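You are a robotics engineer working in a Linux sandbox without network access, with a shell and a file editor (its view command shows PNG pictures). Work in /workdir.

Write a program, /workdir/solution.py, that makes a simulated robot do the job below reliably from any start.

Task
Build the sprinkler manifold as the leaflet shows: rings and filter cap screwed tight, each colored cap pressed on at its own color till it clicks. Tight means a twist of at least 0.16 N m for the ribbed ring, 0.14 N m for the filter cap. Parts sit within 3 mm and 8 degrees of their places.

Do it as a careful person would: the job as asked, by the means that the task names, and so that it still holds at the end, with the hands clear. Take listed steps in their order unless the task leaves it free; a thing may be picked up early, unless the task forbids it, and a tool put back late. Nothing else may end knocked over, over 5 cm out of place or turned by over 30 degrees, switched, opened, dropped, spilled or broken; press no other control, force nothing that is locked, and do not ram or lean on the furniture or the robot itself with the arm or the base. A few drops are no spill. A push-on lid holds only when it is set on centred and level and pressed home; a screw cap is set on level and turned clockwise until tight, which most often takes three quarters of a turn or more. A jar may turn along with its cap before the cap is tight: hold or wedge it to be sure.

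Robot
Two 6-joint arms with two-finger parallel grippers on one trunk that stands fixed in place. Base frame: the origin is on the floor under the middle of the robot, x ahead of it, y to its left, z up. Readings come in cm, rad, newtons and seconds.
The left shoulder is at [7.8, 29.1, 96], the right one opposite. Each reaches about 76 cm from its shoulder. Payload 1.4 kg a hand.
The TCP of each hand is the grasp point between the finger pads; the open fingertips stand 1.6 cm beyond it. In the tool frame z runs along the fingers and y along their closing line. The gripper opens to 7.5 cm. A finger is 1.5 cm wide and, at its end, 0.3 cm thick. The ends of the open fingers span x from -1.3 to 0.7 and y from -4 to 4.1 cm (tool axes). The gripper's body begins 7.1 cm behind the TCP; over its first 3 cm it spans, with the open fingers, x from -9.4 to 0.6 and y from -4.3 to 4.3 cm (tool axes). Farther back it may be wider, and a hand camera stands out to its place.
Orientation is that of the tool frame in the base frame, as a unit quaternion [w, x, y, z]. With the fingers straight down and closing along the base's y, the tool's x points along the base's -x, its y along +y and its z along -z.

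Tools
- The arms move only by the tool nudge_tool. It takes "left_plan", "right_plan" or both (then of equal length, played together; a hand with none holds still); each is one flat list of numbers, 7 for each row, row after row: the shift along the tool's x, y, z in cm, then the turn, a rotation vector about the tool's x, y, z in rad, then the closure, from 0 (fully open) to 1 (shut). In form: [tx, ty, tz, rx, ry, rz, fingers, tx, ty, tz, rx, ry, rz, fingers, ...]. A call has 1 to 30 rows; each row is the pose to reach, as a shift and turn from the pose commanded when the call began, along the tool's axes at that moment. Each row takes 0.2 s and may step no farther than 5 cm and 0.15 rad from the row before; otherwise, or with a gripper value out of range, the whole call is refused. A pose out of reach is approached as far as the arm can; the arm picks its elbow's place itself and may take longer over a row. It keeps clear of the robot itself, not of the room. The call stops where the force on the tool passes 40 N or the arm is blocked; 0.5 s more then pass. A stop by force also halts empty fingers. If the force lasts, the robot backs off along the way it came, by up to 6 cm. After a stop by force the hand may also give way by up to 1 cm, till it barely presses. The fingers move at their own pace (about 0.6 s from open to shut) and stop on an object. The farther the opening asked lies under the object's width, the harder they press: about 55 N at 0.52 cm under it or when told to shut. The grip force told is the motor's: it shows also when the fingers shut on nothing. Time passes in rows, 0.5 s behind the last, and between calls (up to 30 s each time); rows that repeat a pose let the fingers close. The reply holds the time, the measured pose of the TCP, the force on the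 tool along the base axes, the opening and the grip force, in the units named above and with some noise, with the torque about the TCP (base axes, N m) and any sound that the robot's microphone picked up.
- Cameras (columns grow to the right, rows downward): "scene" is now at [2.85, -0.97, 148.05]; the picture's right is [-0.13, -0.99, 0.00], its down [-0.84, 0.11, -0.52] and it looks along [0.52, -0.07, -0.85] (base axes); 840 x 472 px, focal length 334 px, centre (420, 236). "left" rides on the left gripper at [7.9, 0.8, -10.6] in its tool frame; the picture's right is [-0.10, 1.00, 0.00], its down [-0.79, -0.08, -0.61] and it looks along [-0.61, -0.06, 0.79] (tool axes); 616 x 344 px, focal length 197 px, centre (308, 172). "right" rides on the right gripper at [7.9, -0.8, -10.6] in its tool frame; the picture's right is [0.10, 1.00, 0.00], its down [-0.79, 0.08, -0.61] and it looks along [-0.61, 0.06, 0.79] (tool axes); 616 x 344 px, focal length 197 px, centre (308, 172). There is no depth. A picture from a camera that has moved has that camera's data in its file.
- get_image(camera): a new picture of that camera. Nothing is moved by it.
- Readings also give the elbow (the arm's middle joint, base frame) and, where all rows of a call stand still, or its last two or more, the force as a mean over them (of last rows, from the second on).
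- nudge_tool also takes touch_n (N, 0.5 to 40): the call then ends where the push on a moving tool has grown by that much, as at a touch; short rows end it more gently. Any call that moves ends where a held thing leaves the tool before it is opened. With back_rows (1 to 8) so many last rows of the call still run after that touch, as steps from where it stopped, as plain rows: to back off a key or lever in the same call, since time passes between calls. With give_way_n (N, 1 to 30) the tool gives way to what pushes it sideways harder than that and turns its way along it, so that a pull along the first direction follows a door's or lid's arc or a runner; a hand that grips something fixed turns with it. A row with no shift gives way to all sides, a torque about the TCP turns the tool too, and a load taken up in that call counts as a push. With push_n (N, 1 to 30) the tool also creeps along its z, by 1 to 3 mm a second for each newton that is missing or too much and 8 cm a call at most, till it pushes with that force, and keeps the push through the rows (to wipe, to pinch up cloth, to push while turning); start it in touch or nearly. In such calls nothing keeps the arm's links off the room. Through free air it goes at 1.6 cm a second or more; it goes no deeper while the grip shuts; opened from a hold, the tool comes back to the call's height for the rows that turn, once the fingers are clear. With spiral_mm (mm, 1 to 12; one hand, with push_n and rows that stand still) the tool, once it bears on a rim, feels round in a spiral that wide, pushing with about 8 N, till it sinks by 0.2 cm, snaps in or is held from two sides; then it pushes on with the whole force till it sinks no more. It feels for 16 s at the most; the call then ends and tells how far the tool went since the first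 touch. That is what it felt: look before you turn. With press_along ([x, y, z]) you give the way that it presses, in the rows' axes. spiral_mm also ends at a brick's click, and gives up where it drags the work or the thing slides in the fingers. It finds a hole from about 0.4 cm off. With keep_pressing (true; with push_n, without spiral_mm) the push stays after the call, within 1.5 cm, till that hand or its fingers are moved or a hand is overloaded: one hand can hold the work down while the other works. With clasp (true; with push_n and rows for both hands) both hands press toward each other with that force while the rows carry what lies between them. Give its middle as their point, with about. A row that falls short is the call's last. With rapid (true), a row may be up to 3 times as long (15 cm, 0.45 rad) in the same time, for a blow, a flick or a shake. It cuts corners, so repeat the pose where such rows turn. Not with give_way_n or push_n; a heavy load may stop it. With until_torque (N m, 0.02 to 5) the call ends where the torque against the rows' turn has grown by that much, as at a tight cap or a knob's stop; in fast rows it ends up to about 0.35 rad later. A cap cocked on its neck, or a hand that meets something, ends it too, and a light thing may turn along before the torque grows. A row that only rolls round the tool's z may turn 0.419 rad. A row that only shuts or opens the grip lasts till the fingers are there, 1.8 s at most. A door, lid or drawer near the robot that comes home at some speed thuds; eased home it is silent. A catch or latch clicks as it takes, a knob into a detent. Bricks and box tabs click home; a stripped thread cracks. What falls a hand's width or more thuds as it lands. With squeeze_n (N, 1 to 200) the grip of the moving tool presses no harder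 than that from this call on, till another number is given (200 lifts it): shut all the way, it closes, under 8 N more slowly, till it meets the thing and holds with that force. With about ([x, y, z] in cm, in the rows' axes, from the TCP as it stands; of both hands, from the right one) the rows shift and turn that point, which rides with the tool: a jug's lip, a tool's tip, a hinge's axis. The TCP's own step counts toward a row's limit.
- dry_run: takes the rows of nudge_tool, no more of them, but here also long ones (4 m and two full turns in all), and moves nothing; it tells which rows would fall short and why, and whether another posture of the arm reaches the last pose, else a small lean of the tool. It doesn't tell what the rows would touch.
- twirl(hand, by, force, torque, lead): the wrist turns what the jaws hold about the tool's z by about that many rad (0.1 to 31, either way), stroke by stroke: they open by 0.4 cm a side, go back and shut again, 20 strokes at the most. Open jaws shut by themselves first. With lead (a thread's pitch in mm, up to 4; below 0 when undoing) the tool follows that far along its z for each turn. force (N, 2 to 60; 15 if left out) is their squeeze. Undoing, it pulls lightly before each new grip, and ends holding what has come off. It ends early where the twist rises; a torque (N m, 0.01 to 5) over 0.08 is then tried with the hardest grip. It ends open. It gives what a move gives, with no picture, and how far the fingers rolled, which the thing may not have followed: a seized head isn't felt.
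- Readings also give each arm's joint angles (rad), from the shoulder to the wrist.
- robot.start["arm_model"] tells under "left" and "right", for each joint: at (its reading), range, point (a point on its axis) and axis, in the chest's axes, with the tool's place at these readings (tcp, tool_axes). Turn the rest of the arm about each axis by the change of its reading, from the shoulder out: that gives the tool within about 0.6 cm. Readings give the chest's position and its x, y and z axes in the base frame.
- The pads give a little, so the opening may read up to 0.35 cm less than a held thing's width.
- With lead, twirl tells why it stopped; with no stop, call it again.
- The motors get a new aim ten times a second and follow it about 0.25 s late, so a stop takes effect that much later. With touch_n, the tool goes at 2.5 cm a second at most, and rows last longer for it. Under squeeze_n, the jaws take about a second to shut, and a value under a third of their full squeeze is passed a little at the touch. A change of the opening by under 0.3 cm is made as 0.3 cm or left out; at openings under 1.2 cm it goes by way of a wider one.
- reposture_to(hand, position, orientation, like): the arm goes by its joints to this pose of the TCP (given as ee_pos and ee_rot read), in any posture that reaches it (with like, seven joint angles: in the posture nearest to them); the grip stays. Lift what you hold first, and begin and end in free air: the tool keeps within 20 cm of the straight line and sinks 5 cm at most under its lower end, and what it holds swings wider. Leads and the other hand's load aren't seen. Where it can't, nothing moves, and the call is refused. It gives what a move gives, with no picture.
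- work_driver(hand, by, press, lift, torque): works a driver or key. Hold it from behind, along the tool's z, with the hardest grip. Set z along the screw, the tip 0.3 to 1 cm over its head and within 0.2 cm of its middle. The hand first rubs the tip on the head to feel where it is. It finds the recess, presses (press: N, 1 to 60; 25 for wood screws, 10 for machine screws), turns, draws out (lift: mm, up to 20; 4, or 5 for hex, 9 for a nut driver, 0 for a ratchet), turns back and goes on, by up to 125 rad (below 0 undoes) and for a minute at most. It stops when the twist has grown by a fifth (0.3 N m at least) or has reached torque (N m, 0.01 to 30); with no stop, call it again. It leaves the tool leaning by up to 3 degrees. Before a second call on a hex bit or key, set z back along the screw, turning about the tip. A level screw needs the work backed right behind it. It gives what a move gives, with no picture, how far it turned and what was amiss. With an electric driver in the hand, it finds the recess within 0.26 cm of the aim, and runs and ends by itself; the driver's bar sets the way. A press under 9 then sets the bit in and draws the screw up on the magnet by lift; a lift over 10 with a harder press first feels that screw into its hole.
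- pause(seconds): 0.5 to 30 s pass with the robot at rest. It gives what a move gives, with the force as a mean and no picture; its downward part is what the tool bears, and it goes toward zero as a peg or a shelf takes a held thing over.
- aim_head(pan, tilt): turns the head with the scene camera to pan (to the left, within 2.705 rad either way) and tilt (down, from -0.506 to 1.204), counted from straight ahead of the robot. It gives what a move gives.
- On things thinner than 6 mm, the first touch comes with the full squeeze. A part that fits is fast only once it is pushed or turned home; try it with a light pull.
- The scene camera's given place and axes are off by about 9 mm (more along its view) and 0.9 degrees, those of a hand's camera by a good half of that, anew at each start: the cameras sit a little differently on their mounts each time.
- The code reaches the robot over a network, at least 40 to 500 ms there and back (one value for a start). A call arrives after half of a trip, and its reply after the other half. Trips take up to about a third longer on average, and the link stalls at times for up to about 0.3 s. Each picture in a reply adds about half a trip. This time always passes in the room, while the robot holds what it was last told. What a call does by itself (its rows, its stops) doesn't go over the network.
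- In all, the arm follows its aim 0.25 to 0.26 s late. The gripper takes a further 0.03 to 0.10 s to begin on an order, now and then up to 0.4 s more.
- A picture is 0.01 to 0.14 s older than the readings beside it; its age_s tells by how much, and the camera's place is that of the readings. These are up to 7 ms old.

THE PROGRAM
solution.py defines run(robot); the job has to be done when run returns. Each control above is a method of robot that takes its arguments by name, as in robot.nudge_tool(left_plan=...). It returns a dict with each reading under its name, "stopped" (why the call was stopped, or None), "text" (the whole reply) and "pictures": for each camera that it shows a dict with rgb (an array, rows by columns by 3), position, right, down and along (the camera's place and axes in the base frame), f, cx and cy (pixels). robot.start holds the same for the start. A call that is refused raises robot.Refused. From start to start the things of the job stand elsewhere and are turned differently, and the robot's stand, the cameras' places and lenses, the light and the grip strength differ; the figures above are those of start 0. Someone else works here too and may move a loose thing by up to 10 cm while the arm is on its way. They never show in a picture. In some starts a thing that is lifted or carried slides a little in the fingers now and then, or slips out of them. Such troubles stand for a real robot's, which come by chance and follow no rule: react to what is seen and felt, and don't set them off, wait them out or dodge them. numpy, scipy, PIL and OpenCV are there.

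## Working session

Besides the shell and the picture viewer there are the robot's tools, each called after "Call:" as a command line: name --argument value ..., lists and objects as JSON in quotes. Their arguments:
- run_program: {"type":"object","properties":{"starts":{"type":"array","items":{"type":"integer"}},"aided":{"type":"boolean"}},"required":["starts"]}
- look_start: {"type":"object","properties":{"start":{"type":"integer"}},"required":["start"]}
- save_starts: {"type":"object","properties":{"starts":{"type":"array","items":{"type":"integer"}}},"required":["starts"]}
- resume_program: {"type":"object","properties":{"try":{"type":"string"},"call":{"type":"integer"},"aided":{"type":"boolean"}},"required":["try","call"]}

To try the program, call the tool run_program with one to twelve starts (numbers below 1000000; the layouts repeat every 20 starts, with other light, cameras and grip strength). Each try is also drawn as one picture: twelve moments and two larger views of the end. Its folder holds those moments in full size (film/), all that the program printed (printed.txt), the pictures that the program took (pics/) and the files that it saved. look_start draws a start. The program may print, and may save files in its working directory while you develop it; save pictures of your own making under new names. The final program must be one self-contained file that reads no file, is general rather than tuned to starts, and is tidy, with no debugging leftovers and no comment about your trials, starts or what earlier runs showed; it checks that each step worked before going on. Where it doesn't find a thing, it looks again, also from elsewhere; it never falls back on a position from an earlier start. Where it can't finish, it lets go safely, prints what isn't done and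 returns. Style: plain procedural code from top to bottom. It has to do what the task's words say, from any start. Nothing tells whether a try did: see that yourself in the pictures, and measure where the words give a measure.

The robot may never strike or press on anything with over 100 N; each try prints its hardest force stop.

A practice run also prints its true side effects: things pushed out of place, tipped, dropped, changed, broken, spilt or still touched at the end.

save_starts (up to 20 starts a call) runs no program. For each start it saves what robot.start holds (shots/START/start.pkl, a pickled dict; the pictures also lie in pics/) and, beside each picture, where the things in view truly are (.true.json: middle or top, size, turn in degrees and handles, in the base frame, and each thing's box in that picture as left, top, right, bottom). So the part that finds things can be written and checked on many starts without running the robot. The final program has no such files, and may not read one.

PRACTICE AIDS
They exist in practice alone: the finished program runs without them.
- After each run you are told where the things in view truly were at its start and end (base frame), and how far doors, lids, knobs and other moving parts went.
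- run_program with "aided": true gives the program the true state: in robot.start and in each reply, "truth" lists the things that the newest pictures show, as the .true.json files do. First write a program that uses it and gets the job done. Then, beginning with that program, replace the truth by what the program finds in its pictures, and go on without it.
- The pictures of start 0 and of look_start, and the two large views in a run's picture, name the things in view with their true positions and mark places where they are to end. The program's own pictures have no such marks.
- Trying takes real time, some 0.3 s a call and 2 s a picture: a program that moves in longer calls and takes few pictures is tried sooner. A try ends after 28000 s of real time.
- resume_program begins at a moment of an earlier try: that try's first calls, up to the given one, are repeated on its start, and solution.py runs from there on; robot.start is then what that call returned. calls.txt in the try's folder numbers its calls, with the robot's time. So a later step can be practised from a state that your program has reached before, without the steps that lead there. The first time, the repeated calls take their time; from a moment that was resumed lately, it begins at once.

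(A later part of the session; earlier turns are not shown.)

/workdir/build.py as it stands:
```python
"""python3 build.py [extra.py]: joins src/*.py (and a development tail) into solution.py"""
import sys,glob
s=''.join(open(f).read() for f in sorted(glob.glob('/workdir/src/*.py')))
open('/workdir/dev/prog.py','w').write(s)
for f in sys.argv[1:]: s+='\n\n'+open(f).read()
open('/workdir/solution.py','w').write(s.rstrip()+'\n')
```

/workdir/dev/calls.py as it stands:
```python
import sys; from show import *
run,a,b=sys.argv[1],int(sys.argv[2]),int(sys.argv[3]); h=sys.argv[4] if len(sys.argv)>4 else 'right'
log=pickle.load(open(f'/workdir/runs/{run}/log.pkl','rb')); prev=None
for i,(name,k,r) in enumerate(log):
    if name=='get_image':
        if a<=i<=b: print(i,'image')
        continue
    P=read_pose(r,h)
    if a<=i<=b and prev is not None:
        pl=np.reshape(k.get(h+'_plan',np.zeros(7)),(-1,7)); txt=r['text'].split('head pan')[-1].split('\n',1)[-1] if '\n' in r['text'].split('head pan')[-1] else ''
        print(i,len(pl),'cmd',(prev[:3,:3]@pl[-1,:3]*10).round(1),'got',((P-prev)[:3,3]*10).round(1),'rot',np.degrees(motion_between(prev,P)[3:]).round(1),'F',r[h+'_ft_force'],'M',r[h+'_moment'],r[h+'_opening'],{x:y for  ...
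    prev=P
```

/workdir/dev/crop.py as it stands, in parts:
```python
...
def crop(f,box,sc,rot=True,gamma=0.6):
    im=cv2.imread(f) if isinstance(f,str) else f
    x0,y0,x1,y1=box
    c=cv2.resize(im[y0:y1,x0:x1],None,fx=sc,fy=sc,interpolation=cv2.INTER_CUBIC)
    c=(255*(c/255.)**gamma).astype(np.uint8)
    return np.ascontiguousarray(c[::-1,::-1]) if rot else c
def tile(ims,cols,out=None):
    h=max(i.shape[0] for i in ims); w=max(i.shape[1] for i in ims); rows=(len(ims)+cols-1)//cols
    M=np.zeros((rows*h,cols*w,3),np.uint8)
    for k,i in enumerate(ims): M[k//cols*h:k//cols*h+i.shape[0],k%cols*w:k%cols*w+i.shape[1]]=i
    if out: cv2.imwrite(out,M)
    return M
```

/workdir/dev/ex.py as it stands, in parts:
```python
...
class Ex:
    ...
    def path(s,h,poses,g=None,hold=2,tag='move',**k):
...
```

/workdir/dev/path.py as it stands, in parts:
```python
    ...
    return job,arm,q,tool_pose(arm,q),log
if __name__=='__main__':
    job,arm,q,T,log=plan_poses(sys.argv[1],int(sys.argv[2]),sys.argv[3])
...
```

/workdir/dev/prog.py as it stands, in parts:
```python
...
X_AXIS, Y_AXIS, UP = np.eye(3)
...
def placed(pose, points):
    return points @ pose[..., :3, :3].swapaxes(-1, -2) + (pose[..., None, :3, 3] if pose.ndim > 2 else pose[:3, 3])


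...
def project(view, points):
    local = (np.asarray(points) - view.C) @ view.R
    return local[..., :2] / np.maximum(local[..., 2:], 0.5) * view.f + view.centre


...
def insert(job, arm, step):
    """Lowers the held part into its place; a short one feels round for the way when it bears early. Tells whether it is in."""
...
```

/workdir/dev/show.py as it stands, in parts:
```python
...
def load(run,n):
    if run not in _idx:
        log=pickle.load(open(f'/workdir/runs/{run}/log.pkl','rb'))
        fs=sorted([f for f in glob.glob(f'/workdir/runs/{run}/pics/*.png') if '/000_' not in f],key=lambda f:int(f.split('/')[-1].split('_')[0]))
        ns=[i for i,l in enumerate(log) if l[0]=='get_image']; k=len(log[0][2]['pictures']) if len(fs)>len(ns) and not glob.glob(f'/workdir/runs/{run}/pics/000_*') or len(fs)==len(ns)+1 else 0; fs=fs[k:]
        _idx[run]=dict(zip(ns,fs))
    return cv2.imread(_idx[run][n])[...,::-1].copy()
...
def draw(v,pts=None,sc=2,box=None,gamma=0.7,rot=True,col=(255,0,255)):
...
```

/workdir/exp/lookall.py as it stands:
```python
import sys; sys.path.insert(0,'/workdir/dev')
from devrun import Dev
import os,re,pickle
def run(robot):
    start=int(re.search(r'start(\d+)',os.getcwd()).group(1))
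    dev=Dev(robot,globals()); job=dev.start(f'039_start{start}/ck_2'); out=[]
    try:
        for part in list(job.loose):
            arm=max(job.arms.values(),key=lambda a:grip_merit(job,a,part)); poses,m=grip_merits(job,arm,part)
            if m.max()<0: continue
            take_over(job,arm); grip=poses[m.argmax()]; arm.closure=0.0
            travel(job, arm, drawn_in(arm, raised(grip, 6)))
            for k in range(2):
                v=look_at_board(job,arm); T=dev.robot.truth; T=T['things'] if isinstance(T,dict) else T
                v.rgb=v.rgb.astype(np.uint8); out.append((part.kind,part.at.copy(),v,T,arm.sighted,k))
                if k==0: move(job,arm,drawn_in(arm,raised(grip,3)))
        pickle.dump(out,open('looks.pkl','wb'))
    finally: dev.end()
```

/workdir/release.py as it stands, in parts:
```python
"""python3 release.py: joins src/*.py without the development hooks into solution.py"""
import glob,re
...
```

```bash
cd /workdir/runs/040_start319; ls pics | grep png | tr '\n' ' ' | cut -c1-2500; echo; grep -n get_image calls.txt | awk '{printf "%s@%s ", $1, $2}' | cut -c1-2500; cat ../../dev/crop.py
```

```text
000_left.png 000_right.png 000_scene.png 006_scene.png 009_left.png 011_left.png 014_left.png 016_left.png 019_left.png 021_left.png 025_right.png 028_right.png 030_right.png 033_right.png 035_right.png 038_right.png 043_left.png 046_left.png 051_left.png 055_left.png 058_left.png 062_left.png 074_right.png 078_right.png 081_right.png 085_right.png 087_right.png 091_right.png 108_right.png 111_right.png 114_right.png 126_right.png 131_right.png 134_right.png 136_right.png 140_right.png 155_right.png 159_right.png 161_right.png 173_right.png 176_right.png 180_right.png 182_right.png 185_right.png 199_right.png 203_right.png 206_left.png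 209_scene.png 212_right.png 226_right.png 232_right.png 235_right.png 238_right.png 242_right.png 245_right.png 259_right.png 262_right.png 264_right.png 278_right.png 283_right.png 286_right.png 289_right.png 292_right.png 300_right.png 303_right.png 307_right.png 319_right.png 322_right.png 326_right.png 330_scene.png 332_right.png 344_right.png 348_right.png 351_right.png 353_right.png 356_right.png 368_right.png 371_right.png 384_right.png 387_right.png 397_right.png 400_right.png 408_right.png 418_scene.png 420_right.png 435_right.png 437_right.png 440_right.png 444_right.png 447_right.png 462_right.png 465_right.png 479_right.png 482_right.png 495_right.png 499_right.png 506_right.png 515_scene.png 517_right.png 531_right.png 534_right.png 537_right.png 539_right.png 543_right.png 558_right.png 561_right.png 574_right.png 577_right.png 588_right.png 591_right.png 599_right.png 608_scene.png 

5:5@10.4 7:7@16.9 9:9@19.8 11:11@23.3 13:13@26.3 15:15@30.1 17:17@34.0 20:20@45.1 22:22@48.0 24:24@51.6 26:26@54.6 28:28@58.5 30:30@61.5 33:33@77.3 36:36@81.3 40:40@85.8 43:43@88.9 46:46@93.3 49:49@101.3 58:58@122.6 61:61@126.4 64:64@129.6 67:67@134.2 69:69@138.5 72:72@141.6 87:87@161.9 90:90@165.9 92:92@169.9 103:103@185.1 107:107@189.8 110:110@193.9 112:112@199.0 115:115@202.3 129:129@220.2 132:132@224.2 134:134@228.2 145:145@243.5 148:148@246.9 151:151@250.9 153:153@256.9 156:156@260.2 169:169@276.8 172:172@281.5 175:175@292.2 177:177@297.1 180:180@307.8 193:193@325.7 198:198@331.6 201:201@334.8 204:204@338.8 207:207@347.7 210:210@351.1 223:223@367.5 226:226@371.6 228:228@375.8 241:241@393.9 246:246@400.0 249:249@404.4 251:251@408.6 254:254@411.7 262:262@424.2 265:265@428.1 268:268@433.4 280:280@450.0 283:283@453.4 286:286@457.9 290:290@465.1 292:292@471.2 304:304@487.7 307:307@491.1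 310:310@495.4 312:312@500.4 315:315@503.4 326:326@532.7 329:329@536.0 341:341@566.5 344:344@569.6 353:353@596.2 356:356@599.6 364:364@615.1 373:373@629.7 375:375@634.8 390:390@655.3 392:392@657.2 395:395@661.7 398:398@670.4 401:401@673.5 415:415@706.7 418:418@710.0 431:431@741.9 434:434@745.2 447:447@777.0 450:450@780.1 457:457@792.4 466:466@809.7 468:468@817.7 482:482@837.0 485:485@840.4 488:488@844.8 490:490@850.6 493:493@853.6 508:508@888.1 511:511@891.4 523:523@922.0 526:526@925.0 536:536@953.1 539:539@956.5 547:547@972.0 556:556@986.5 
import cv2, numpy as np, sys
def crop(f,box,sc,rot=True,gamma=0.6):
    im=cv2.imread(f) if isinstance(f,str) else f
    x0,y0,x1,y1=box
    c=cv2.resize(im[y0:y1,x0:x1],None,fx=sc,fy=sc,interpolation=cv2.INTER_CUBIC)
    c=(255*(c/255.)**gamma).astype(np.uint8)
    return np.ascontiguousarray(c[::-1,::-1]) if rot else c
def tile(ims,cols,out=None):
    h=max(i.shape[0] for i in ims); w=max(i.shape[1] for i in ims); rows=(len(ims)+cols-1)//cols
    M=np.zeros((rows*h,cols*w,3),np.uint8)
    for k,i in enumerate(ims): M[k//cols*h:k//cols*h+i.shape[0],k%cols*w:k%cols*w+i.shape[1]]=i
    if out: cv2.imwrite(out,M)
    return M
```

```bash
cd /workdir/dev; cat > /tmp/t.py <<'EOF'
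import sys; sys.path.insert(0,'/workdir/dev')
from crop import *
R='/workdir/runs/040_start319/pics/'
ims=[]
for n in ['332','344','348','351','353','356','368','371','384','387','397','400']:
    im=crop(R+n+'_right.png',(108,60,508,344),1.0,gamma=0.7); cv2.putText(im,n,(5,20),0,0.7,(0,255,255),2); ims.append(im)
tile(ims,3,'/workdir/pics/a.png')
EOF
python3 /tmp/t.py
```

```text
(no output)
```

View /workdir/pics/a.png

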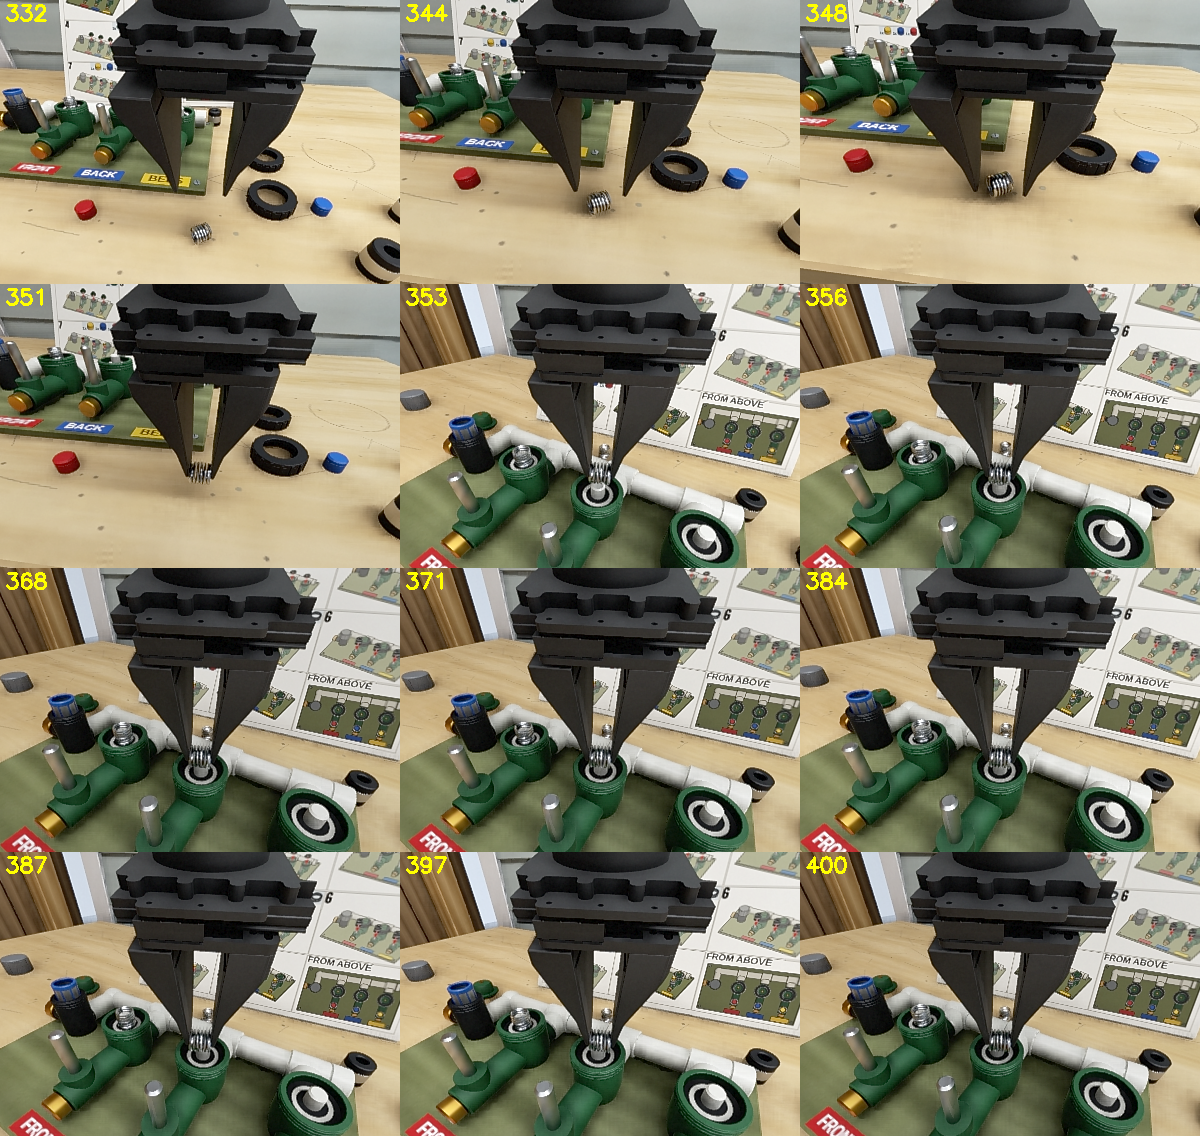

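```bash
cd /workdir/dev; cat > /tmp/t.py <<'EOF'
import sys; sys.path.insert(0,'/workdir/dev')
from crop import *
R='/workdir/runs/040_start319/pics/'
ims=[]
for n in ['300','303','307','319','322','326']:
    im=crop(R+n+'_right.png',(108,60,508,344),1.0,gamma=0.7); cv2.putText(im,n,(5,20),0,0.7,(0,255,255),2); ims.append(im)
tile(ims,3,'/workdir/pics/a.png')
EOF
python3 /tmp/t.py; sed -n 254,292p ../runs/040_start319/calls.txt | tr '\n' ';'
```

```text
254 411.7 s get_image;255 413.2 s nudge_tool;256 414.5 s nudge_tool;257 415.9 s nudge_tool;258 417.2 s nudge_tool;259 418.6 s nudge_tool;260 419.9 s nudge_tool;261 423.9 s nudge_tool;262 424.2 s get_image;263 426.1 s nudge_tool;264 427.8 s nudge_tool;265 428.1 s get_image;266 432.1 s nudge_tool;267 433.1 s reposture_to;268 433.4 s get_image;269 435.8 s nudge_tool;270 437.3 s nudge_tool;271 438.6 s nudge_tool;272 440.0 s nudge_tool;273 441.3 s nudge_tool;274 442.7 s nudge_tool;275 444.0 s nudge_tool;276 445.3 s nudge_tool;277 446.6 s nudge_tool;278 448.4 s nudge_tool;279 449.8 s nudge_tool;280 450.0 s get_image;281 451.9 s nudge_tool;282 453.2 s nudge_tool;283 453.4 s get_image;284 455.9 s nudge_tool;285 457.7 s nudge_tool;286 457.9 s get_image;287 459.8 s nudge_tool;288 460.8 s reposture_to;289 464.9 s nudge_tool;290 465.1 s get_image;291 471.0 s nudge_tool;292 471.2 s get_image;
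```

View /workdir/pics/a.png

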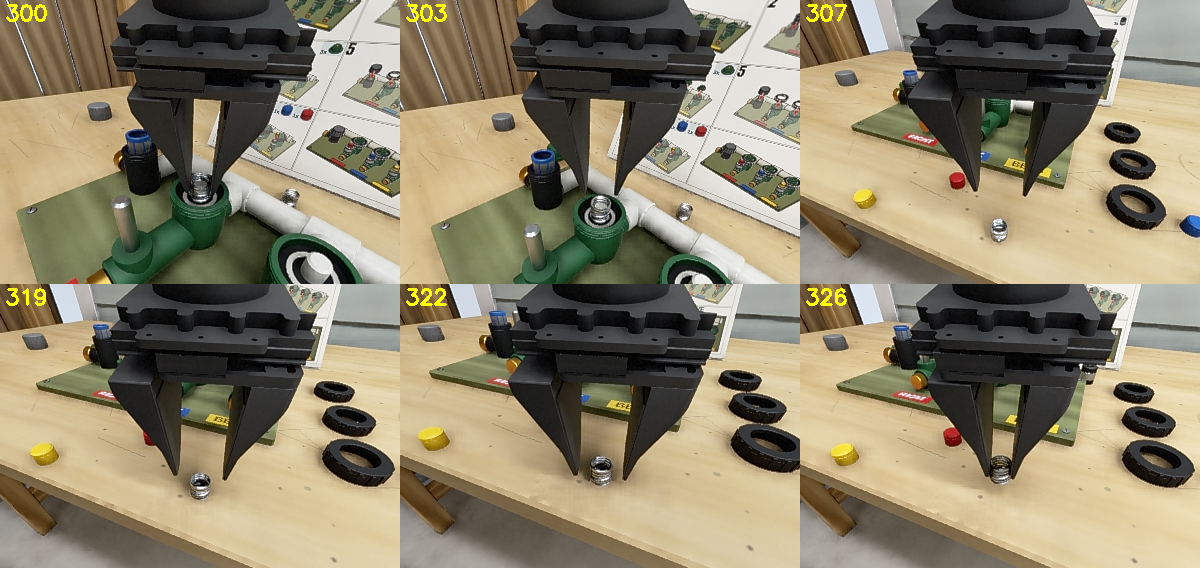

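```bash
cd /workdir/runs; grep -h "placed spring" 0[2-4]*/notes.txt | awk '{print $NF}' | sort -n | uniq -c | tr '\n' ';'; echo; grep "placed spring" 0[2-4]*/notes.txt | awk '$NF>4' | cut -c1-170; sed -n 120,135p 041_start319/notes.txt | cut -c1-200; cat ../dev/tr.py | cut -c1-250; cat ../dev/harness.py | cut -c1-200
```

```text
    105 0;      1 17;      2 64;      1 65;
029_start18/notes.txt:424 placed spring [1.61 4.25 5.5 ] d [ 0.08 -0.09  0.  ] [ 0.  0. -0.] 20 0.38 T [53.1, -15.2] 5.4 65
029_start18/notes.txt:536 placed spring [ 1.34 -4.28  5.5 ] d [-0.15  0.06 -0.  ] [ 0. -0. -0.] 17 0.33 T [53.0, -23.6] 5.3 64
029_start18/notes.txt:538 placed spring [ 1.54 -4.31  5.5 ] d [0.06 0.02 0.  ] [0. 0. 0.] 17 0.4 T [53.0, -23.6] 5.3 64
041_start319/notes.txt:387 placed spring [  1.63 -13.06   5.51] d [0.11 0.09 0.01] [ 0. -0.  0.] 33 0.8 T [53.8, -27.5] 5.8 17
363 held spring [-16.86 -46.07   1.88] d [-0.    0.01 -0.04] [ 0.  0. -0.] 28 0.97 T [35.5, -60.1] 1.9 0
363 route 10.0 4
371 above [-0.01 -0.03  7.02] F [-5.  0.  0.] tilt 0.2
379 renew True [ 0.08 -0.02  0.15]
384 seen [0.1  0.02 5.63] F [3. 0. 6.] tilt 0.26 T [53.7, -27.5] 5.8 18
387 placed spring [  1.63 -13.06   5.51] d [0.11 0.09 0.01] [ 0. -0.  0.] 33 0.8 T [53.8, -27.5] 5.8 17
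387 likeness 0.6
387 == checkpoint 7 t 630.0
387 take bonnet right [-19.71  31.84   0.  ] 0.35
389 table bonnet [-19.65  31.86   0.19] d [-0.06 -0.23  0.19] [ 0. -0.  0.] 119 1.0 T [32.8, 17.6] 0.0 0
392 table bonnet [-19.63  31.82  -0.03] d [ 0.01 -0.06 -0.03] [ 0. -0. -0.] 129 0.96 T [32.8, 17.6] 0.0 0
396 table bonnet [-19.64  31.87   0.06] d [-0.02  0.02  0.06] [ 0. -0.  0.] 143 0.93 T [32.8, 17.6] 0.0 0
399 held bonnet [-19.49  31.87   2.03] d [-0.01 -0.02  0.08] [-0.2  0.1  0. ] 108 0.93 T [32.9, 17.6] 2.0 0
399 route 10.0 4
401 held bonnet [1.66 4.15 8.5 ] d [-0.02 -0.01  0.02] [-0.2  0.3 -0. ] 78 0.76 T [54.1, -10.1] 8.4 0
409 above [ 0.07 -0.03  6.37] F [-4. -2. -0.] tilt 0.35
import sys,pickle,numpy as np
run,name,a,b=sys.argv[1],sys.argv[2],int(sys.argv[3]),int(sys.argv[4])
log=pickle.load(open(f'/workdir/runs/{run}/log.pkl','rb')); last=None
for i in range(a,b+1):
    T=log[i][2].get('truth'); T=T['things'] if isinstance(T,dict) else T
    s=[(t['centre'],t['foot_top_z'][0],t['tilt']) for t in T or [] if name in t['name'].split()]
    if s!=last: print(i,*s)
    last=s
"""Development only: logs every call of the robot."""
import pickle, time, numpy as np
class Logged:
    def __init__(s, robot):
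        s._r=robot; s.start=robot.start; s.Refused=robot.Refused; s.log=[('start',{},s.slim(robot.start))]; s.t0=time.time(); s.t=robot.start.get('t',0); s.truth=robot.start.get('truth')
    def slim(s,rep):
        o=dict(rep); o.pop('arm_model',None)
        o['pictures']={c:{k:v for k,v in p.items() if k!='rgb'} for c,p in (rep.get('pictures') or {}).items()}
        return o
    def __getattr__(s,name):
        f=getattr(s._r,name)
        def g(**k):
            rep=f(**k); s.log.append((name,k,s.slim(rep))); s.t=rep.get('t',s.t); s.truth=rep.get('truth',s.truth); return rep
        return g
    @property
    def n(s): return len(s.log)-1
    def save(s): pickle.dump(s.log,open('log.pkl','wb'))
```

```bash
cd /workdir/dev; python3 tr.py 041_start319 spring 364 545 | cut -c1-200; python3 calls.py 041_start319 366 387 right 60 | cut -c1-220; python3 - <<'EOF'
import pickle
log=pickle.load(open('/workdir/runs/041_start319/log.pkl','rb'))
T=log[384][2]['truth']; print(type(T)); T=T['things'] if isinstance(T,dict) else T
for t in T:
    if 'spring' in t['name']: print(t)
print(log[379][2]['text'][-600:]); print(log[378][2]['text'][-600:])
EOF
```

```text
364 ([53.6, -27.5, 82.9], 82.1, 1) ([53.9, -10.1, 80.4], 79.6, 0) ([54.1, -18.8, 80.4], 79.6, 0)
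366 ([53.7, -27.6, 82.2], 81.3, 1) ([53.9, -10.1, 80.4], 79.6, 0) ([54.1, -18.8, 80.4], 79.6, 0)
367 ([53.6, -27.6, 82.1], 81.3, 1) ([53.9, -10.1, 80.4], 79.6, 0) ([54.1, -18.8, 80.4], 79.6, 0)
369 ([53.6, -27.6, 82.0], 81.2, 0) ([53.9, -10.1, 80.4], 79.6, 0) ([54.1, -18.8, 80.4], 79.6, 0)
370 ([53.5, -27.6, 82.0], 81.2, 0) ([53.9, -10.1, 80.4], 79.6, 0) ([54.1, -18.8, 80.4], 79.6, 0)
371 ([53.6, -27.6, 82.0], 81.2, 1) ([53.9, -10.1, 80.4], 79.6, 0) ([54.1, -18.8, 80.4], 79.6, 0)
372 ([53.6, -27.6, 81.9], 81.1, 0) ([53.9, -10.1, 80.4], 79.6, 0) ([54.1, -18.8, 80.4], 79.6, 0)
373 ([53.6, -27.6, 81.8], 81.0, 0) ([53.9, -10.1, 80.4], 79.6, 0) ([54.1, -18.8, 80.4], 79.6, 0)
374 ([53.6, -27.6, 81.6], 80.8, 0) ([53.9, -10.1, 80.4], 79.6, 0) ([54.1, -18.8, 80.4], 79.6, 0)
375 ([53.5, -27.6, 81.6], 80.8, 1) ([53.9, -10.1, 80.4], 79.6, 0) ([54.1, -18.8, 80.4], 79.6, 0)
376 ([53.6, -27.6, 81.6], 80.7, 2) ([53.9, -10.1, 80.4], 79.6, 0) ([54.1, -18.8, 80.4], 79.6, 0)
377 ([53.6, -27.6, 81.5], 80.7, 5) ([53.9, -10.1, 80.4], 79.6, 0) ([54.1, -18.8, 80.4], 79.6, 0)
378 ([53.6, -27.6, 81.4], 80.4, 14) ([53.9, -10.1, 80.4], 79.6, 0) ([54.1, -18.8, 80.4], 79.6, 0)
380 ([53.6, -27.6, 81.4], 80.3, 16) ([53.9, -10.1, 80.4], 79.6, 0) ([54.1, -18.8, 80.4], 79.6, 0)
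381 ([53.7, -27.6, 81.3], 80.2, 17) ([53.9, -10.1, 80.4], 79.6, 0) ([54.1, -18.8, 80.4], 79.6, 0)
382 ([53.7, -27.5, 80.9], 79.9, 17) ([53.9, -10.1, 80.4], 79.6, 0) ([54.1, -18.8, 80.4], 79.6, 0)
383 ([53.7, -27.5, 80.9], 79.8, 18) ([53.9, -10.1, 80.4], 79.6, 0) ([54.1, -18.8, 80.4], 79.6, 0)
385 ([53.8, -27.5, 80.9], 79.8, 17) ([53.9, -10.1, 80.4], 79.6, 0) ([54.1, -18.8, 80.4], 79.6, 0)
526 ([54.0, -27.4, 80.4], 79.6, 0) ([53.9, -10.1, 80.4], 79.6, 0) ([54.1, -18.8, 80.4], 79.6, 0)
366 3 cmd [ 0.2 -1.  -7.2] got [ 0.2 -1.3 -7.4] rot [-0.   0.1  0.1] F [-0.6, -0.3, 1.0] M [0.0, 0.02, -0.04] 1.56  
367 3 cmd [ 0.2  0.1 -0.3] got [-0.1 -0.1 -0.8] rot [0. 0. 0.] F [0.6, 1.0, 0.3] M [0.02, 0.04, 0.01] 1.56  
368 image
369 3 cmd [-0.5 -0.2  0.2] got [-0.4 -0.1 -0.5] rot [-0.   0.1 -0. ] F [0.7, -0.4, 0.2] M [0.01, 0.02, -0.03] 1.56  
370 3 cmd [0.3 0.2 0.3] got [-0.4  0.7  0.1] rot [0.1 0.  0. ] F [1.7, 1.0, 1.5] M [-0.04, 0.01, 0.0] 1.56  
371 3 cmd [ 0.3 -0.3  0. ] got [ 0.8 -0.6  0.3] rot [-0.1 -0.  -0. ] F [-2.5, -0.3, 0.3] M [-0.03, -0.01, 0.01] 1.56  
372 3 cmd [ 0.   0.  -1.8] got [-0.5  0.2 -1.6] rot [-0.   0.1 -0. ] F [-2.3, -0.6, -0.6] M [0.01, -0.01, 0.0] 1.56  
373 3 cmd [ 0.   0.  -1.8] got [-0.1  0.2 -1.3] rot [0. 0. 0.] F [0.1, -0.4, 0.7] M [0.0, -0.04, -0.01] 1.56  
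374 3 cmd [ 0.   0.  -1.8] got [-0.2 -0.1 -1.3] rot [0. 0. 0.] F [0.5, 0.1, 1.0] M [0.0, 0.02, -0.01] 1.56  
375 3 cmd [ 0.   0.  -1.8] got [-0.1  0.2 -1.1] rot [ 0.  -0.2  0. ] F [1.5, 0.8, 3.8] M [0.03, 0.0, 0.01] 1.56  
376 3 cmd [ 0.   0.  -1.8] got [-0.2 -0.1 -0.5] rot [0. 0. 0.] F [-0.2, 0.1, 3.3] M [0.02, 0.06, -0.02] 1.56  
377 3 cmd [ 0.   0.  -1.8] got [ 0.2 -0.6 -1.4] rot [-0.   0.1 -0. ] F [-1.3, -0.5, 10.3] M [0.09, 0.06, 0.0] 1.56  
378 3 cmd [0. 0. 0.] got [-1.   0.6 -2.8] rot [ 0.2 -2.1 -0.7] F [2.2, -0.6, 8.0] M [0.08, -0.04, 0.04] 1.56 {'push_n': 6, 'spiral_mm': 4, 'press_along': [0.20159439443495356, 0.004441074349824769, 0.9794590226196412]} 
379 1 cmd [0. 0. 0.] got [ 0.8 -0.2  1.5] rot [ 0.1 -0.5 -0.1] F [-2.7, 0.2, 4.8] M [0.06, -0.03, 0.04] 1.56 {'hand': 'right', 'position': [53.32, -27.51, 82.54999999999998], 'like': [0.079, 0.806, 0.0, 1.302, 0.768, 1.5
380 3 cmd [ 0.   0.  -1.9] got [-0.3  0.7 -0.9] rot [-0.   0.1  0.1] F [-1.1, -0.5, 4.9] M [0.01, -0.01, 0.04] 1.56  
381 3 cmd [ 0.   0.  -1.9] got [ 0.7  0.2 -1.1] rot [ 0.  -0.2  0. ] F [0.6, -0.3, 3.1] M [0.05, 0.03, -0.01] 1.56  
382 3 cmd [ 0.   0.  -1.9] got [ 0.6 -0.3 -2.9] rot [ 0.2 -0.2 -0.1] F [0.8, -0.3, 1.2] M [0.01, 0.01, 0.02] 1.56  
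383 3 cmd [ 0.   0.  -1.9] got [ 0.   0.  -1.1] rot [0. 0. 0.] F [2.0, 0.2, 4.1] M [0.02, 0.05, 0.01] 1.56  
384 image
385 5 cmd [ 1.4 -0.   3.2] got [-1.7  0.4 -1.2] rot [-0.2  0.3  0.1] F [2.9, 0.1, -1.1] M [-0.03, 0.01, 0.0] 2.08  
386 5 cmd [-1.1  0.7 28.9] got [-1.3  0.  28.5] rot [ 0.  -0.1  0. ] F [1.7, -0.4, -2.6] M [0.04, -0.04, 0.06] 2.08  
387 image
<class 'list'>
{'name': 'valve spring', 'centre': [53.7, -27.5, 80.9], 'size': [1.7, 1.7, 1.6], 'yaw': 7.0, 'tilt': 18, 'foot_top_z': [79.8, 81.9]}
{'name': 'valve spring', 'centre': [53.9, -10.1, 80.4], 'size': [1.7, 1.7, 1.6], 'yaw': -176.0, 'tilt': 0, 'foot_top_z': [79.6, 81.2]}
{'name': 'valve spring', 'centre': [54.1, -18.8, 80.4], 'size': [1.7, 1.7, 1.6], 'yaw': -116.0, 'tilt': 0, 'foot_top_z': [79.6, 81.2]}
_moment: [0.0, -0.01, 0.04]
left_opening: 2.04
left_finger_force: 0.1
left_joint angles: [-1.037, -0.082, 0.0, 1.824, 1.398, 1.573, -0.037]
left_elbow: [5.91, 29.89, 122.31]
right_ee_pos: [53.4, -27.53, 82.7]
right_ee_rot: [0.135, -0.18, 0.974, -0.014]
right_ft_force: [-2.7, 0.2, 4.8]
right_moment: [0.06, -0.03, 0.04]
right_opening: 1.56
right_finger_force: 43.8
right_joint angles: [0.079, 0.801, 0.0, 1.307, 0.763, 1.571, -0.288]
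right_elbow: [26.89, -28.4, 114.39]
chest position: [0.01, 0.02, 95.99]
chest axes: [[1.0, 0.0, 0.0], [0.0, 1.0, 0.0], [0.0, 0.0, 1.0]]
head pan, tilt: [-0.175, 1.03]
pos: [53.32, -27.51, 82.55]
right_ee_rot: [0.131, -0.181, 0.975, -0.014]
right_ft_force: [2.2, -0.6, 8.0]
right_mean force: [0.02, 0.18, 7.65]
right_moment: [0.08, -0.04, 0.04]
right_opening: 1.56
right_finger_force: 43.9
right_joint angles: [0.079, 0.806, 0.0, 1.302, 0.768, 1.571, -0.288]
right_elbow: [27.0, -28.32, 114.28]
right joints allow a turn about the tool's z of: [2.443, -1.745]
the right tool went since the first touch: [-0.04, 0.04, -0.19]
chest position: [-0.0, 0.03, 95.99]
chest axes: [[1.0, 0.0, 0.0002], [0.0, 1.0, -0.0001], [-0.0002, 0.0001, 1.0]]
head pan, tilt: [-0.175, 1.03]
```

```bash
cd /workdir; python3 build.py exp/lookall.py; grep DROP runs/039_start103/notes.txt runs/039_start203/notes.txt | cut -c1-150
```

```text
runs/039_start103/notes.txt:50 DROP red cap tool tilt 0.01 dist 4.1 [33.7, -32.1, 74.7] 0
runs/039_start103/notes.txt:71 DROP blue cap tool tilt 0.0 dist -1 None None
runs/039_start103/notes.txt:90 DROP bonnet tool tilt 0.0 dist 4.4 [34.7, 11.3, 75.3] 0
runs/039_start103/notes.txt:114 DROP yellow cap tool tilt 0.0 dist -1 None None
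runs/039_start103/notes.txt:131 DROP filter cap tool tilt 0.26 dist -1 None None
runs/039_start103/notes.txt:148 DROP bonnet tool tilt 0.2 dist 4.5 [56.8, 24.7, 75.3] 0
runs/039_start103/notes.txt:174 DROP diaphragm tool tilt 0.0 dist 0.5 [37.5, 6.9, 74.8] 0
runs/039_start103/notes.txt:189 DROP ring tool tilt 0.01 dist 0.4 [43.6, -41.5, 74.7] 0
runs/039_start103/notes.txt:205 DROP ring tool tilt 0.35 dist 18.3 [43.6, -41.5, 74.7] 0
runs/039_start103/notes.txt:222 DROP coil tool tilt 0.0 dist 3.2 [43.2, -50.2, 75.4] 90
runs/039_start103/notes.txt:237 DROP coil tool tilt 0.26 dist 1.4 [54.2, -45.7, 75.5] 0
runs/039_start103/notes.txt:256 DROP coil tool tilt 0.01 dist 5.1 [31.2, -49.0, 75.4] 90
runs/039_start103/notes.txt:273 DROP screen tool tilt 0.6 dist 5.0 [56.3, -3.2, 76.4] 89
runs/039_start103/notes.txt:297 DROP diaphragm tool tilt 0.0 dist 4.2 [32.4, -13.5, 74.8] 0
runs/039_start103/notes.txt:314 DROP ring tool tilt 0.35 dist 1.0 [60.4, -38.2, 74.7] 0
runs/039_start103/notes.txt:340 DROP spring tool tilt 0.01 dist 0.9 [27.1, -31.8, 74.8] 0
runs/039_start103/notes.txt:358 DROP spring tool tilt 0.0 dist 3.1 [29.5, 5.6, 74.9] 90
runs/039_start103/notes.txt:376 DROP spring tool tilt 0.05 dist 3.0 [28.5, -16.1, 74.9] 90
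runs/039_start203/notes.txt:55 DROP red cap tool tilt 0.01 dist 4.9 [36.5, -31.7, 75.1] 120
runs/039_start203/notes.txt:70 DROP blue cap tool tilt 0.01 dist -1 None None
runs/039_start203/notes.txt:92 DROP yellow cap tool tilt 0.0 dist -1 None None
runs/039_start203/notes.txt:117 DROP diaphragm tool tilt 0.0 dist 2.0 [37.3, 3.0, 74.8] 0
runs/039_start203/notes.txt:131 DROP filter cap tool tilt 0.27 dist -1 None None
runs/039_start203/notes.txt:147 DROP bonnet tool tilt 0.0 dist 8.7 [36.1, 19.3, 75.8] 123
runs/039_start203/notes.txt:173 DROP diaphragm tool tilt 0.0 dist 3.6 [33.6, -13.7, 74.8] 0
runs/039_start203/notes.txt:188 DROP ring tool tilt 0.01 dist 3.6 [43.5, -42.3, 74.7] 0
runs/039_start203/notes.txt:203 DROP bonnet tool tilt 0.19 dist 5.3 [51.7, 19.0, 75.3] 0
runs/039_start203/notes.txt:220 DROP bonnet tool tilt 0.19 dist -1 None None
runs/039_start203/notes.txt:238 DROP ring tool tilt 0.36 dist -1 None None
runs/039_start203/notes.txt:253 DROP coil tool tilt 0.01 dist -1 None None
runs/039_start203/notes.txt:269 DROP coil tool tilt 0.01 dist -1 None None
runs/039_start203/notes.txt:284 DROP coil tool tilt 0.26 dist -1 None None
runs/039_start203/notes.txt:299 DROP screen tool tilt 0.59 dist -1 None None
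runs/039_start203/notes.txt:321 DROP spring tool tilt 0.0 dist -1 None None
runs/039_start203/notes.txt:339 DROP ring tool tilt 0.35 dist -1 None None
runs/039_start203/notes.txt:361 DROP spring tool tilt 0.01 dist -1 None None
runs/039_start203/notes.txt:388 DROP spring tool tilt 0.0 dist -1 None None
```

Call:
resume_program --try "039_start103" --call 379 --aided true

```text
start 103: the program ran to its end; ended at 790 s after 89 calls; force stops 0; side effects: none; picture: runs/042_start103/film.png
truly, at the start (base frame, cm): valve diaphragm middle [37.5, 5.1, 74.8], turned -114.0 degrees; valve spring middle [31.7, 5.0, 74.8], turned -53.0 degrees; valve bonnet middle [33.9, 13.7, 75.3], turned 163.0 degrees; solenoid coil middle [32.3, -45.8, 75.5], turned 41.0 degrees; valve diaphragm middle [32.4, -11.2, 74.8], turned 54.0 degrees; valve spring middle [30.8, -19.1, 74.8], turned -88.0 degrees; valve bonnet middle [55.4, 27.2, 75.3], turned 150.0 degrees; solenoid coil middle [39.9, -52.7, 75.5], turned -86.0 degrees; valve diaphragm middle [74.4, 8.9, 74.8], turned 23.0 degrees; valve spring middle [27.3, -34.2, 74.8], turned 167.0 degrees; valve bonnet middle [53.1, 15.7, 75.3], turned -16.0 degrees; solenoid coil middle [54.4, -48.8, 75.5], turned 50.0 degrees; filter screen middle [60.7, -5.1, 76.8], turned -86.0 degrees; ribbed ring middle [43.6, -43.4, 74.7], turned -26.0 degrees; red zone cap middle [33.7, -29.9, 74.7], turned 52.0 degrees; ribbed ring middle [59.2, -40.1, 74.7], turned 68.0 degrees
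truly, at the end (base frame, cm): valve diaphragm middle [37.5, 6.9, 74.8], turned -115.0 degrees; valve spring middle [29.5, 5.6, 74.9], turned -53.0 degrees; valve bonnet middle [34.7, 11.3, 75.3], turned 156.0 degrees; solenoid coil middle [31.2, -49.0, 75.4], turned -12.0 degrees; valve diaphragm middle [32.4, -13.5, 74.8], turned 54.0 degrees; valve spring middle [28.5, -16.1, 74.9], turned -103.0 degrees; valve bonnet middle [56.8, 24.7, 75.3], turned 155.0 degrees; solenoid coil middle [43.2, -50.2, 75.4], turned -83.0 degrees; valve diaphragm middle [74.4, 8.9, 74.8], turned 23.0 degrees; valve spring middle [27.1, -31.8, 74.8], turned 168.0 degrees; valve bonnet middle [49.4, 24.2, 75.3], turned -15.0 degrees; solenoid coil middle [54.2, -45.7, 75.5], turned 51.0 degrees; filter screen middle [56.3, -3.2, 76.4], turned -87.0 degrees; ribbed ring middle [43.6, -41.5, 74.7], turned -27.0 degrees; red zone cap middle [33.7, -32.1, 74.7], turned 51.0 degrees; ribbed ring middle [60.4, -38.2, 74.7], turned 67.0 degrees
wall 113 cpu 5 t 789.1
```

Call:
resume_program --try "039_start203" --call 391 --aided true

```text
start 203: the program ran to its end; ended at 876 s after 79 calls; force stops 0; side effects: sv cap yellow on the floor; picture: runs/043_start203/film.png
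truly, at the start (base frame, cm): valve diaphragm middle [37.5, 5.1, 74.8], turned -114.0 degrees; valve spring middle [31.7, 5.0, 74.8], turned -53.0 degrees; valve bonnet middle [33.9, 13.7, 75.3], turned 163.0 degrees; solenoid coil middle [32.3, -45.8, 75.5], turned 41.0 degrees; valve diaphragm middle [32.4, -11.2, 74.8], turned 54.0 degrees; valve spring middle [30.8, -19.1, 74.8], turned -88.0 degrees; valve bonnet middle [55.4, 27.2, 75.3], turned 150.0 degrees; solenoid coil middle [39.9, -52.7, 75.5], turned -86.0 degrees; valve diaphragm middle [74.4, 8.9, 74.8], turned 23.0 degrees; valve spring middle [27.3, -34.2, 74.8], turned 167.0 degrees; valve bonnet middle [53.1, 15.7, 75.3], turned -16.0 degrees; solenoid coil middle [54.4, -48.8, 75.5], turned 50.0 degrees; filter screen middle [60.7, -5.1, 76.8], turned -86.0 degrees; ribbed ring middle [43.6, -43.4, 74.7], turned -26.0 degrees; red zone cap middle [33.7, -29.9, 74.7], turned 52.0 degrees; ribbed ring middle [59.2, -40.1, 74.7], turned 68.0 degrees
truly, at the end (base frame, cm): valve diaphragm middle [37.3, 3.0, 74.8], turned -115.0 degrees; valve spring middle [31.1, 1.7, 74.8], turned -54.0 degrees; solenoid coil middle [30.8, -46.8, 75.5], turned 40.0 degrees; valve diaphragm middle [33.6, -13.7, 74.8], turned 54.0 degrees; valve spring middle [31.5, -17.2, 74.8], turned -77.0 degrees; solenoid coil middle [38.9, -51.1, 75.4], turned -122.0 degrees; valve diaphragm middle [74.4, 8.9, 74.8], turned 23.0 degrees; valve spring middle [37.9, -30.8, 76.0], turned 35.0 degrees; valve bonnet middle [51.7, 19.0, 75.3], turned -17.0 degrees; solenoid coil middle [57.1, -50.2, 75.4], turned 43.0 degrees; filter screen middle [64.1, -4.9, 75.3], turned -97.0 degrees; ribbed ring middle [43.5, -42.3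, 74.7], turned -24.0 degrees; red zone cap middle [36.5, -31.8, 75.1], turned 112.0 degrees; ribbed ring middle [63.6, -38.9, 74.7], turned 65.0 degrees; blue zone cap middle [34.2, -34.1, 74.7], turned -95.0 degrees; ribbed ring middle [52.8, -58.4, 74.7], turned -27.0 degrees
wall 104 cpu 4 t 874.9
```

```bash
cd /workdir/dev; cat > looks.py <<'EOF'
from show import *
def looks():
    out=[]
    for run,ck in (('042_start103','039_start103'),('043_start203','039_start203')):
        import prog; sys.modules['solution']=prog
        job,_=pickle.load(open(f'/workdir/runs/{ck}/ck_2.pkl','rb'))
        for kind,at,v,T,sighted,k in pickle.load(open(f'/workdir/runs/{run}/looks.pkl','rb')):
            v.rgb=v.rgb.astype(np.float32)
            c=[(np.linalg.norm((placed(job.room,np.array(t['centre']))-at)[:2]),t) for t in T]
            d,t=min(c,key=lambda x:x[0])
            out.append(SimpleNamespace(job=job,kind=kind,at=at,v=v,t=t if d<2.5 else None,k=k,sighted=sighted))
    return out
if __name__=='__main__':
    ims=[]
    for i,L in enumerate(looks()):
        if L.k: continue
        u=project(L.v,L.at+UP).astype(int)
        im=draw(L.v,None,2,(u[0]-45,u[1]-45,u[0]+45,u[1]+45))
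        cv2.putText(im,f"{i} {L.kind} {L.t['tilt'] if L.t else '?'}",(2,14),0,0.45,(0,0,255),1); ims.append(im)
    tile(ims,7,'/workdir/pics/a.png')
EOF
python3 looks.py
```

```text
Traceback (most recent call last):
  File "/workdir/dev/looks.py", line 15, in <module>
    for i,L in enumerate(looks()):
                         ~~~~~^^
  File "/workdir/dev/looks.py", line 10, in looks
    d,t=min(c,key=lambda x:x[0])
        ~~~^^^^^^^^^^^^^^^^^^^^^
ValueError: min() iterable argument is empty
```

View /workdir/pics/a.png

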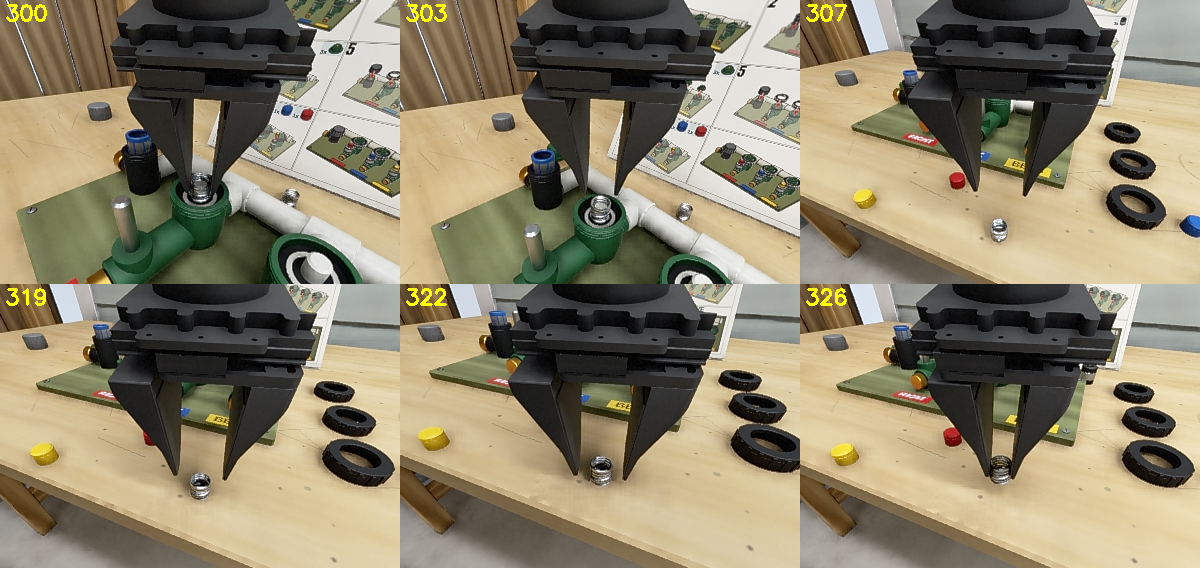

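```bash
cd /workdir/dev; sed -i 's/d,t=min(c,key=lambda x:x\[0\])/d,t=min(c,key=lambda x:x[0],default=(9,None))/' looks.py; python3 looks.py
```

```text
(no output)
```

View /workdir/pics/a.png

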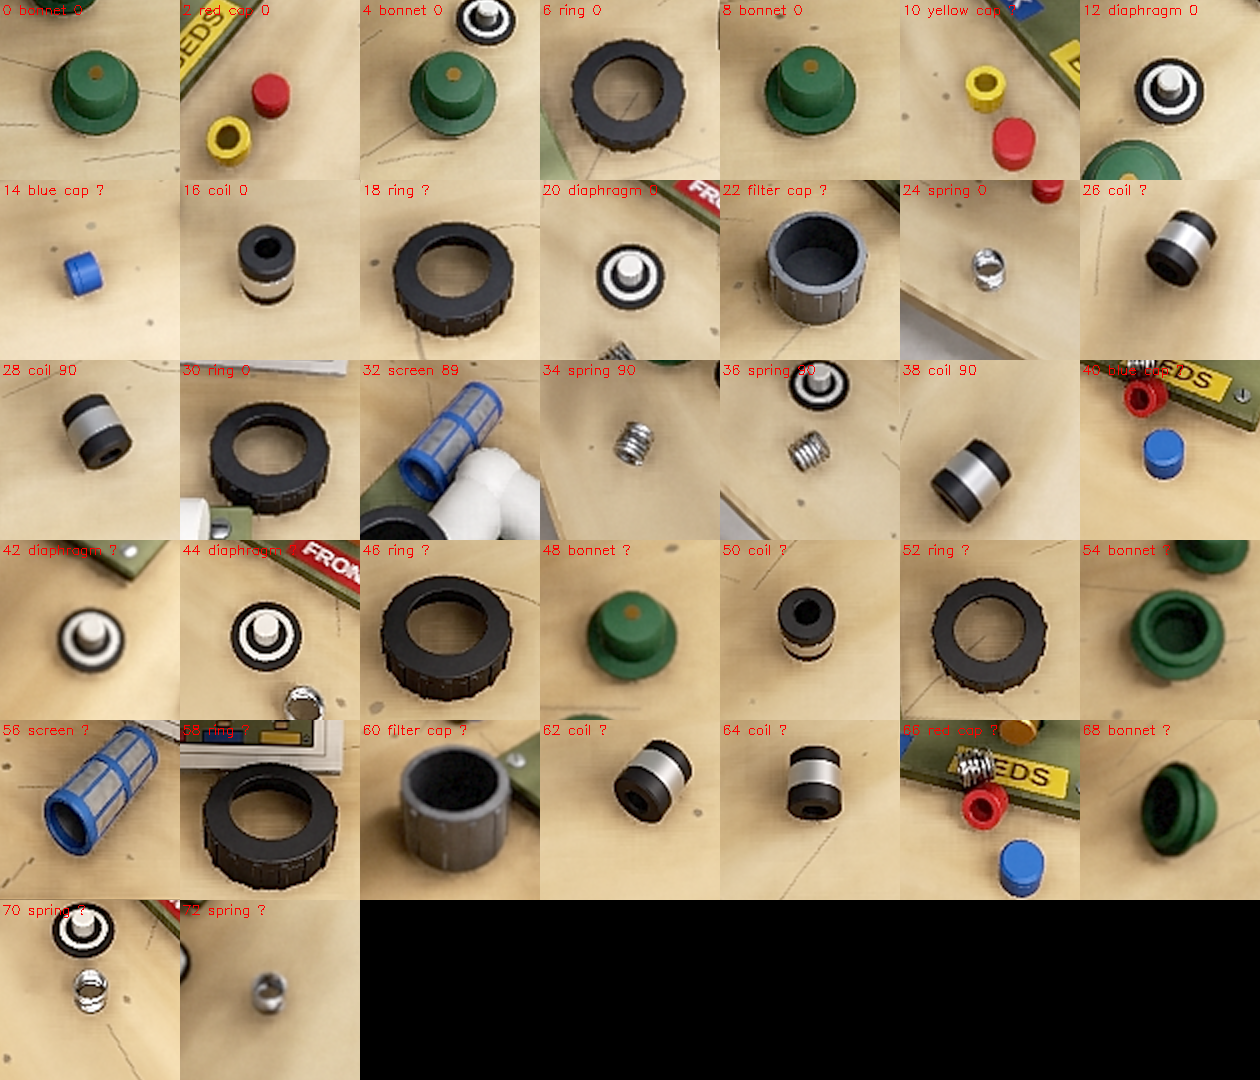

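```bash
cd /workdir/dev; cat > /tmp/t.py <<'EOF'
import sys; sys.path.insert(0,'/workdir/dev')
from looks import *
LS=looks(); ims=[]
for i in (17,51,27,29,39,63,65,33,57,11,15,23,55,69,35,37,71,73):
    L=LS[i]; u=project(L.v,L.at+UP).astype(int); r=44 if L.kind in('screen','filter cap','bonnet') else 33 
    im=draw(L.v,None,105/r,(u[0]-r,u[1]-r,u[0]+r,u[1]+r),gamma=0.55)
    cv2.putText(im,f"{i} {L.kind} {L.t['tilt'] if L.t else '?'} {L.t['yaw'] if L.t else ''}",(2,14),0,0.45,(0,0,255),1); ims.append(im)
tile(ims,6,'/workdir/pics/a.png')
EOF
python3 /tmp/t.py
```

```text
(no output)
```

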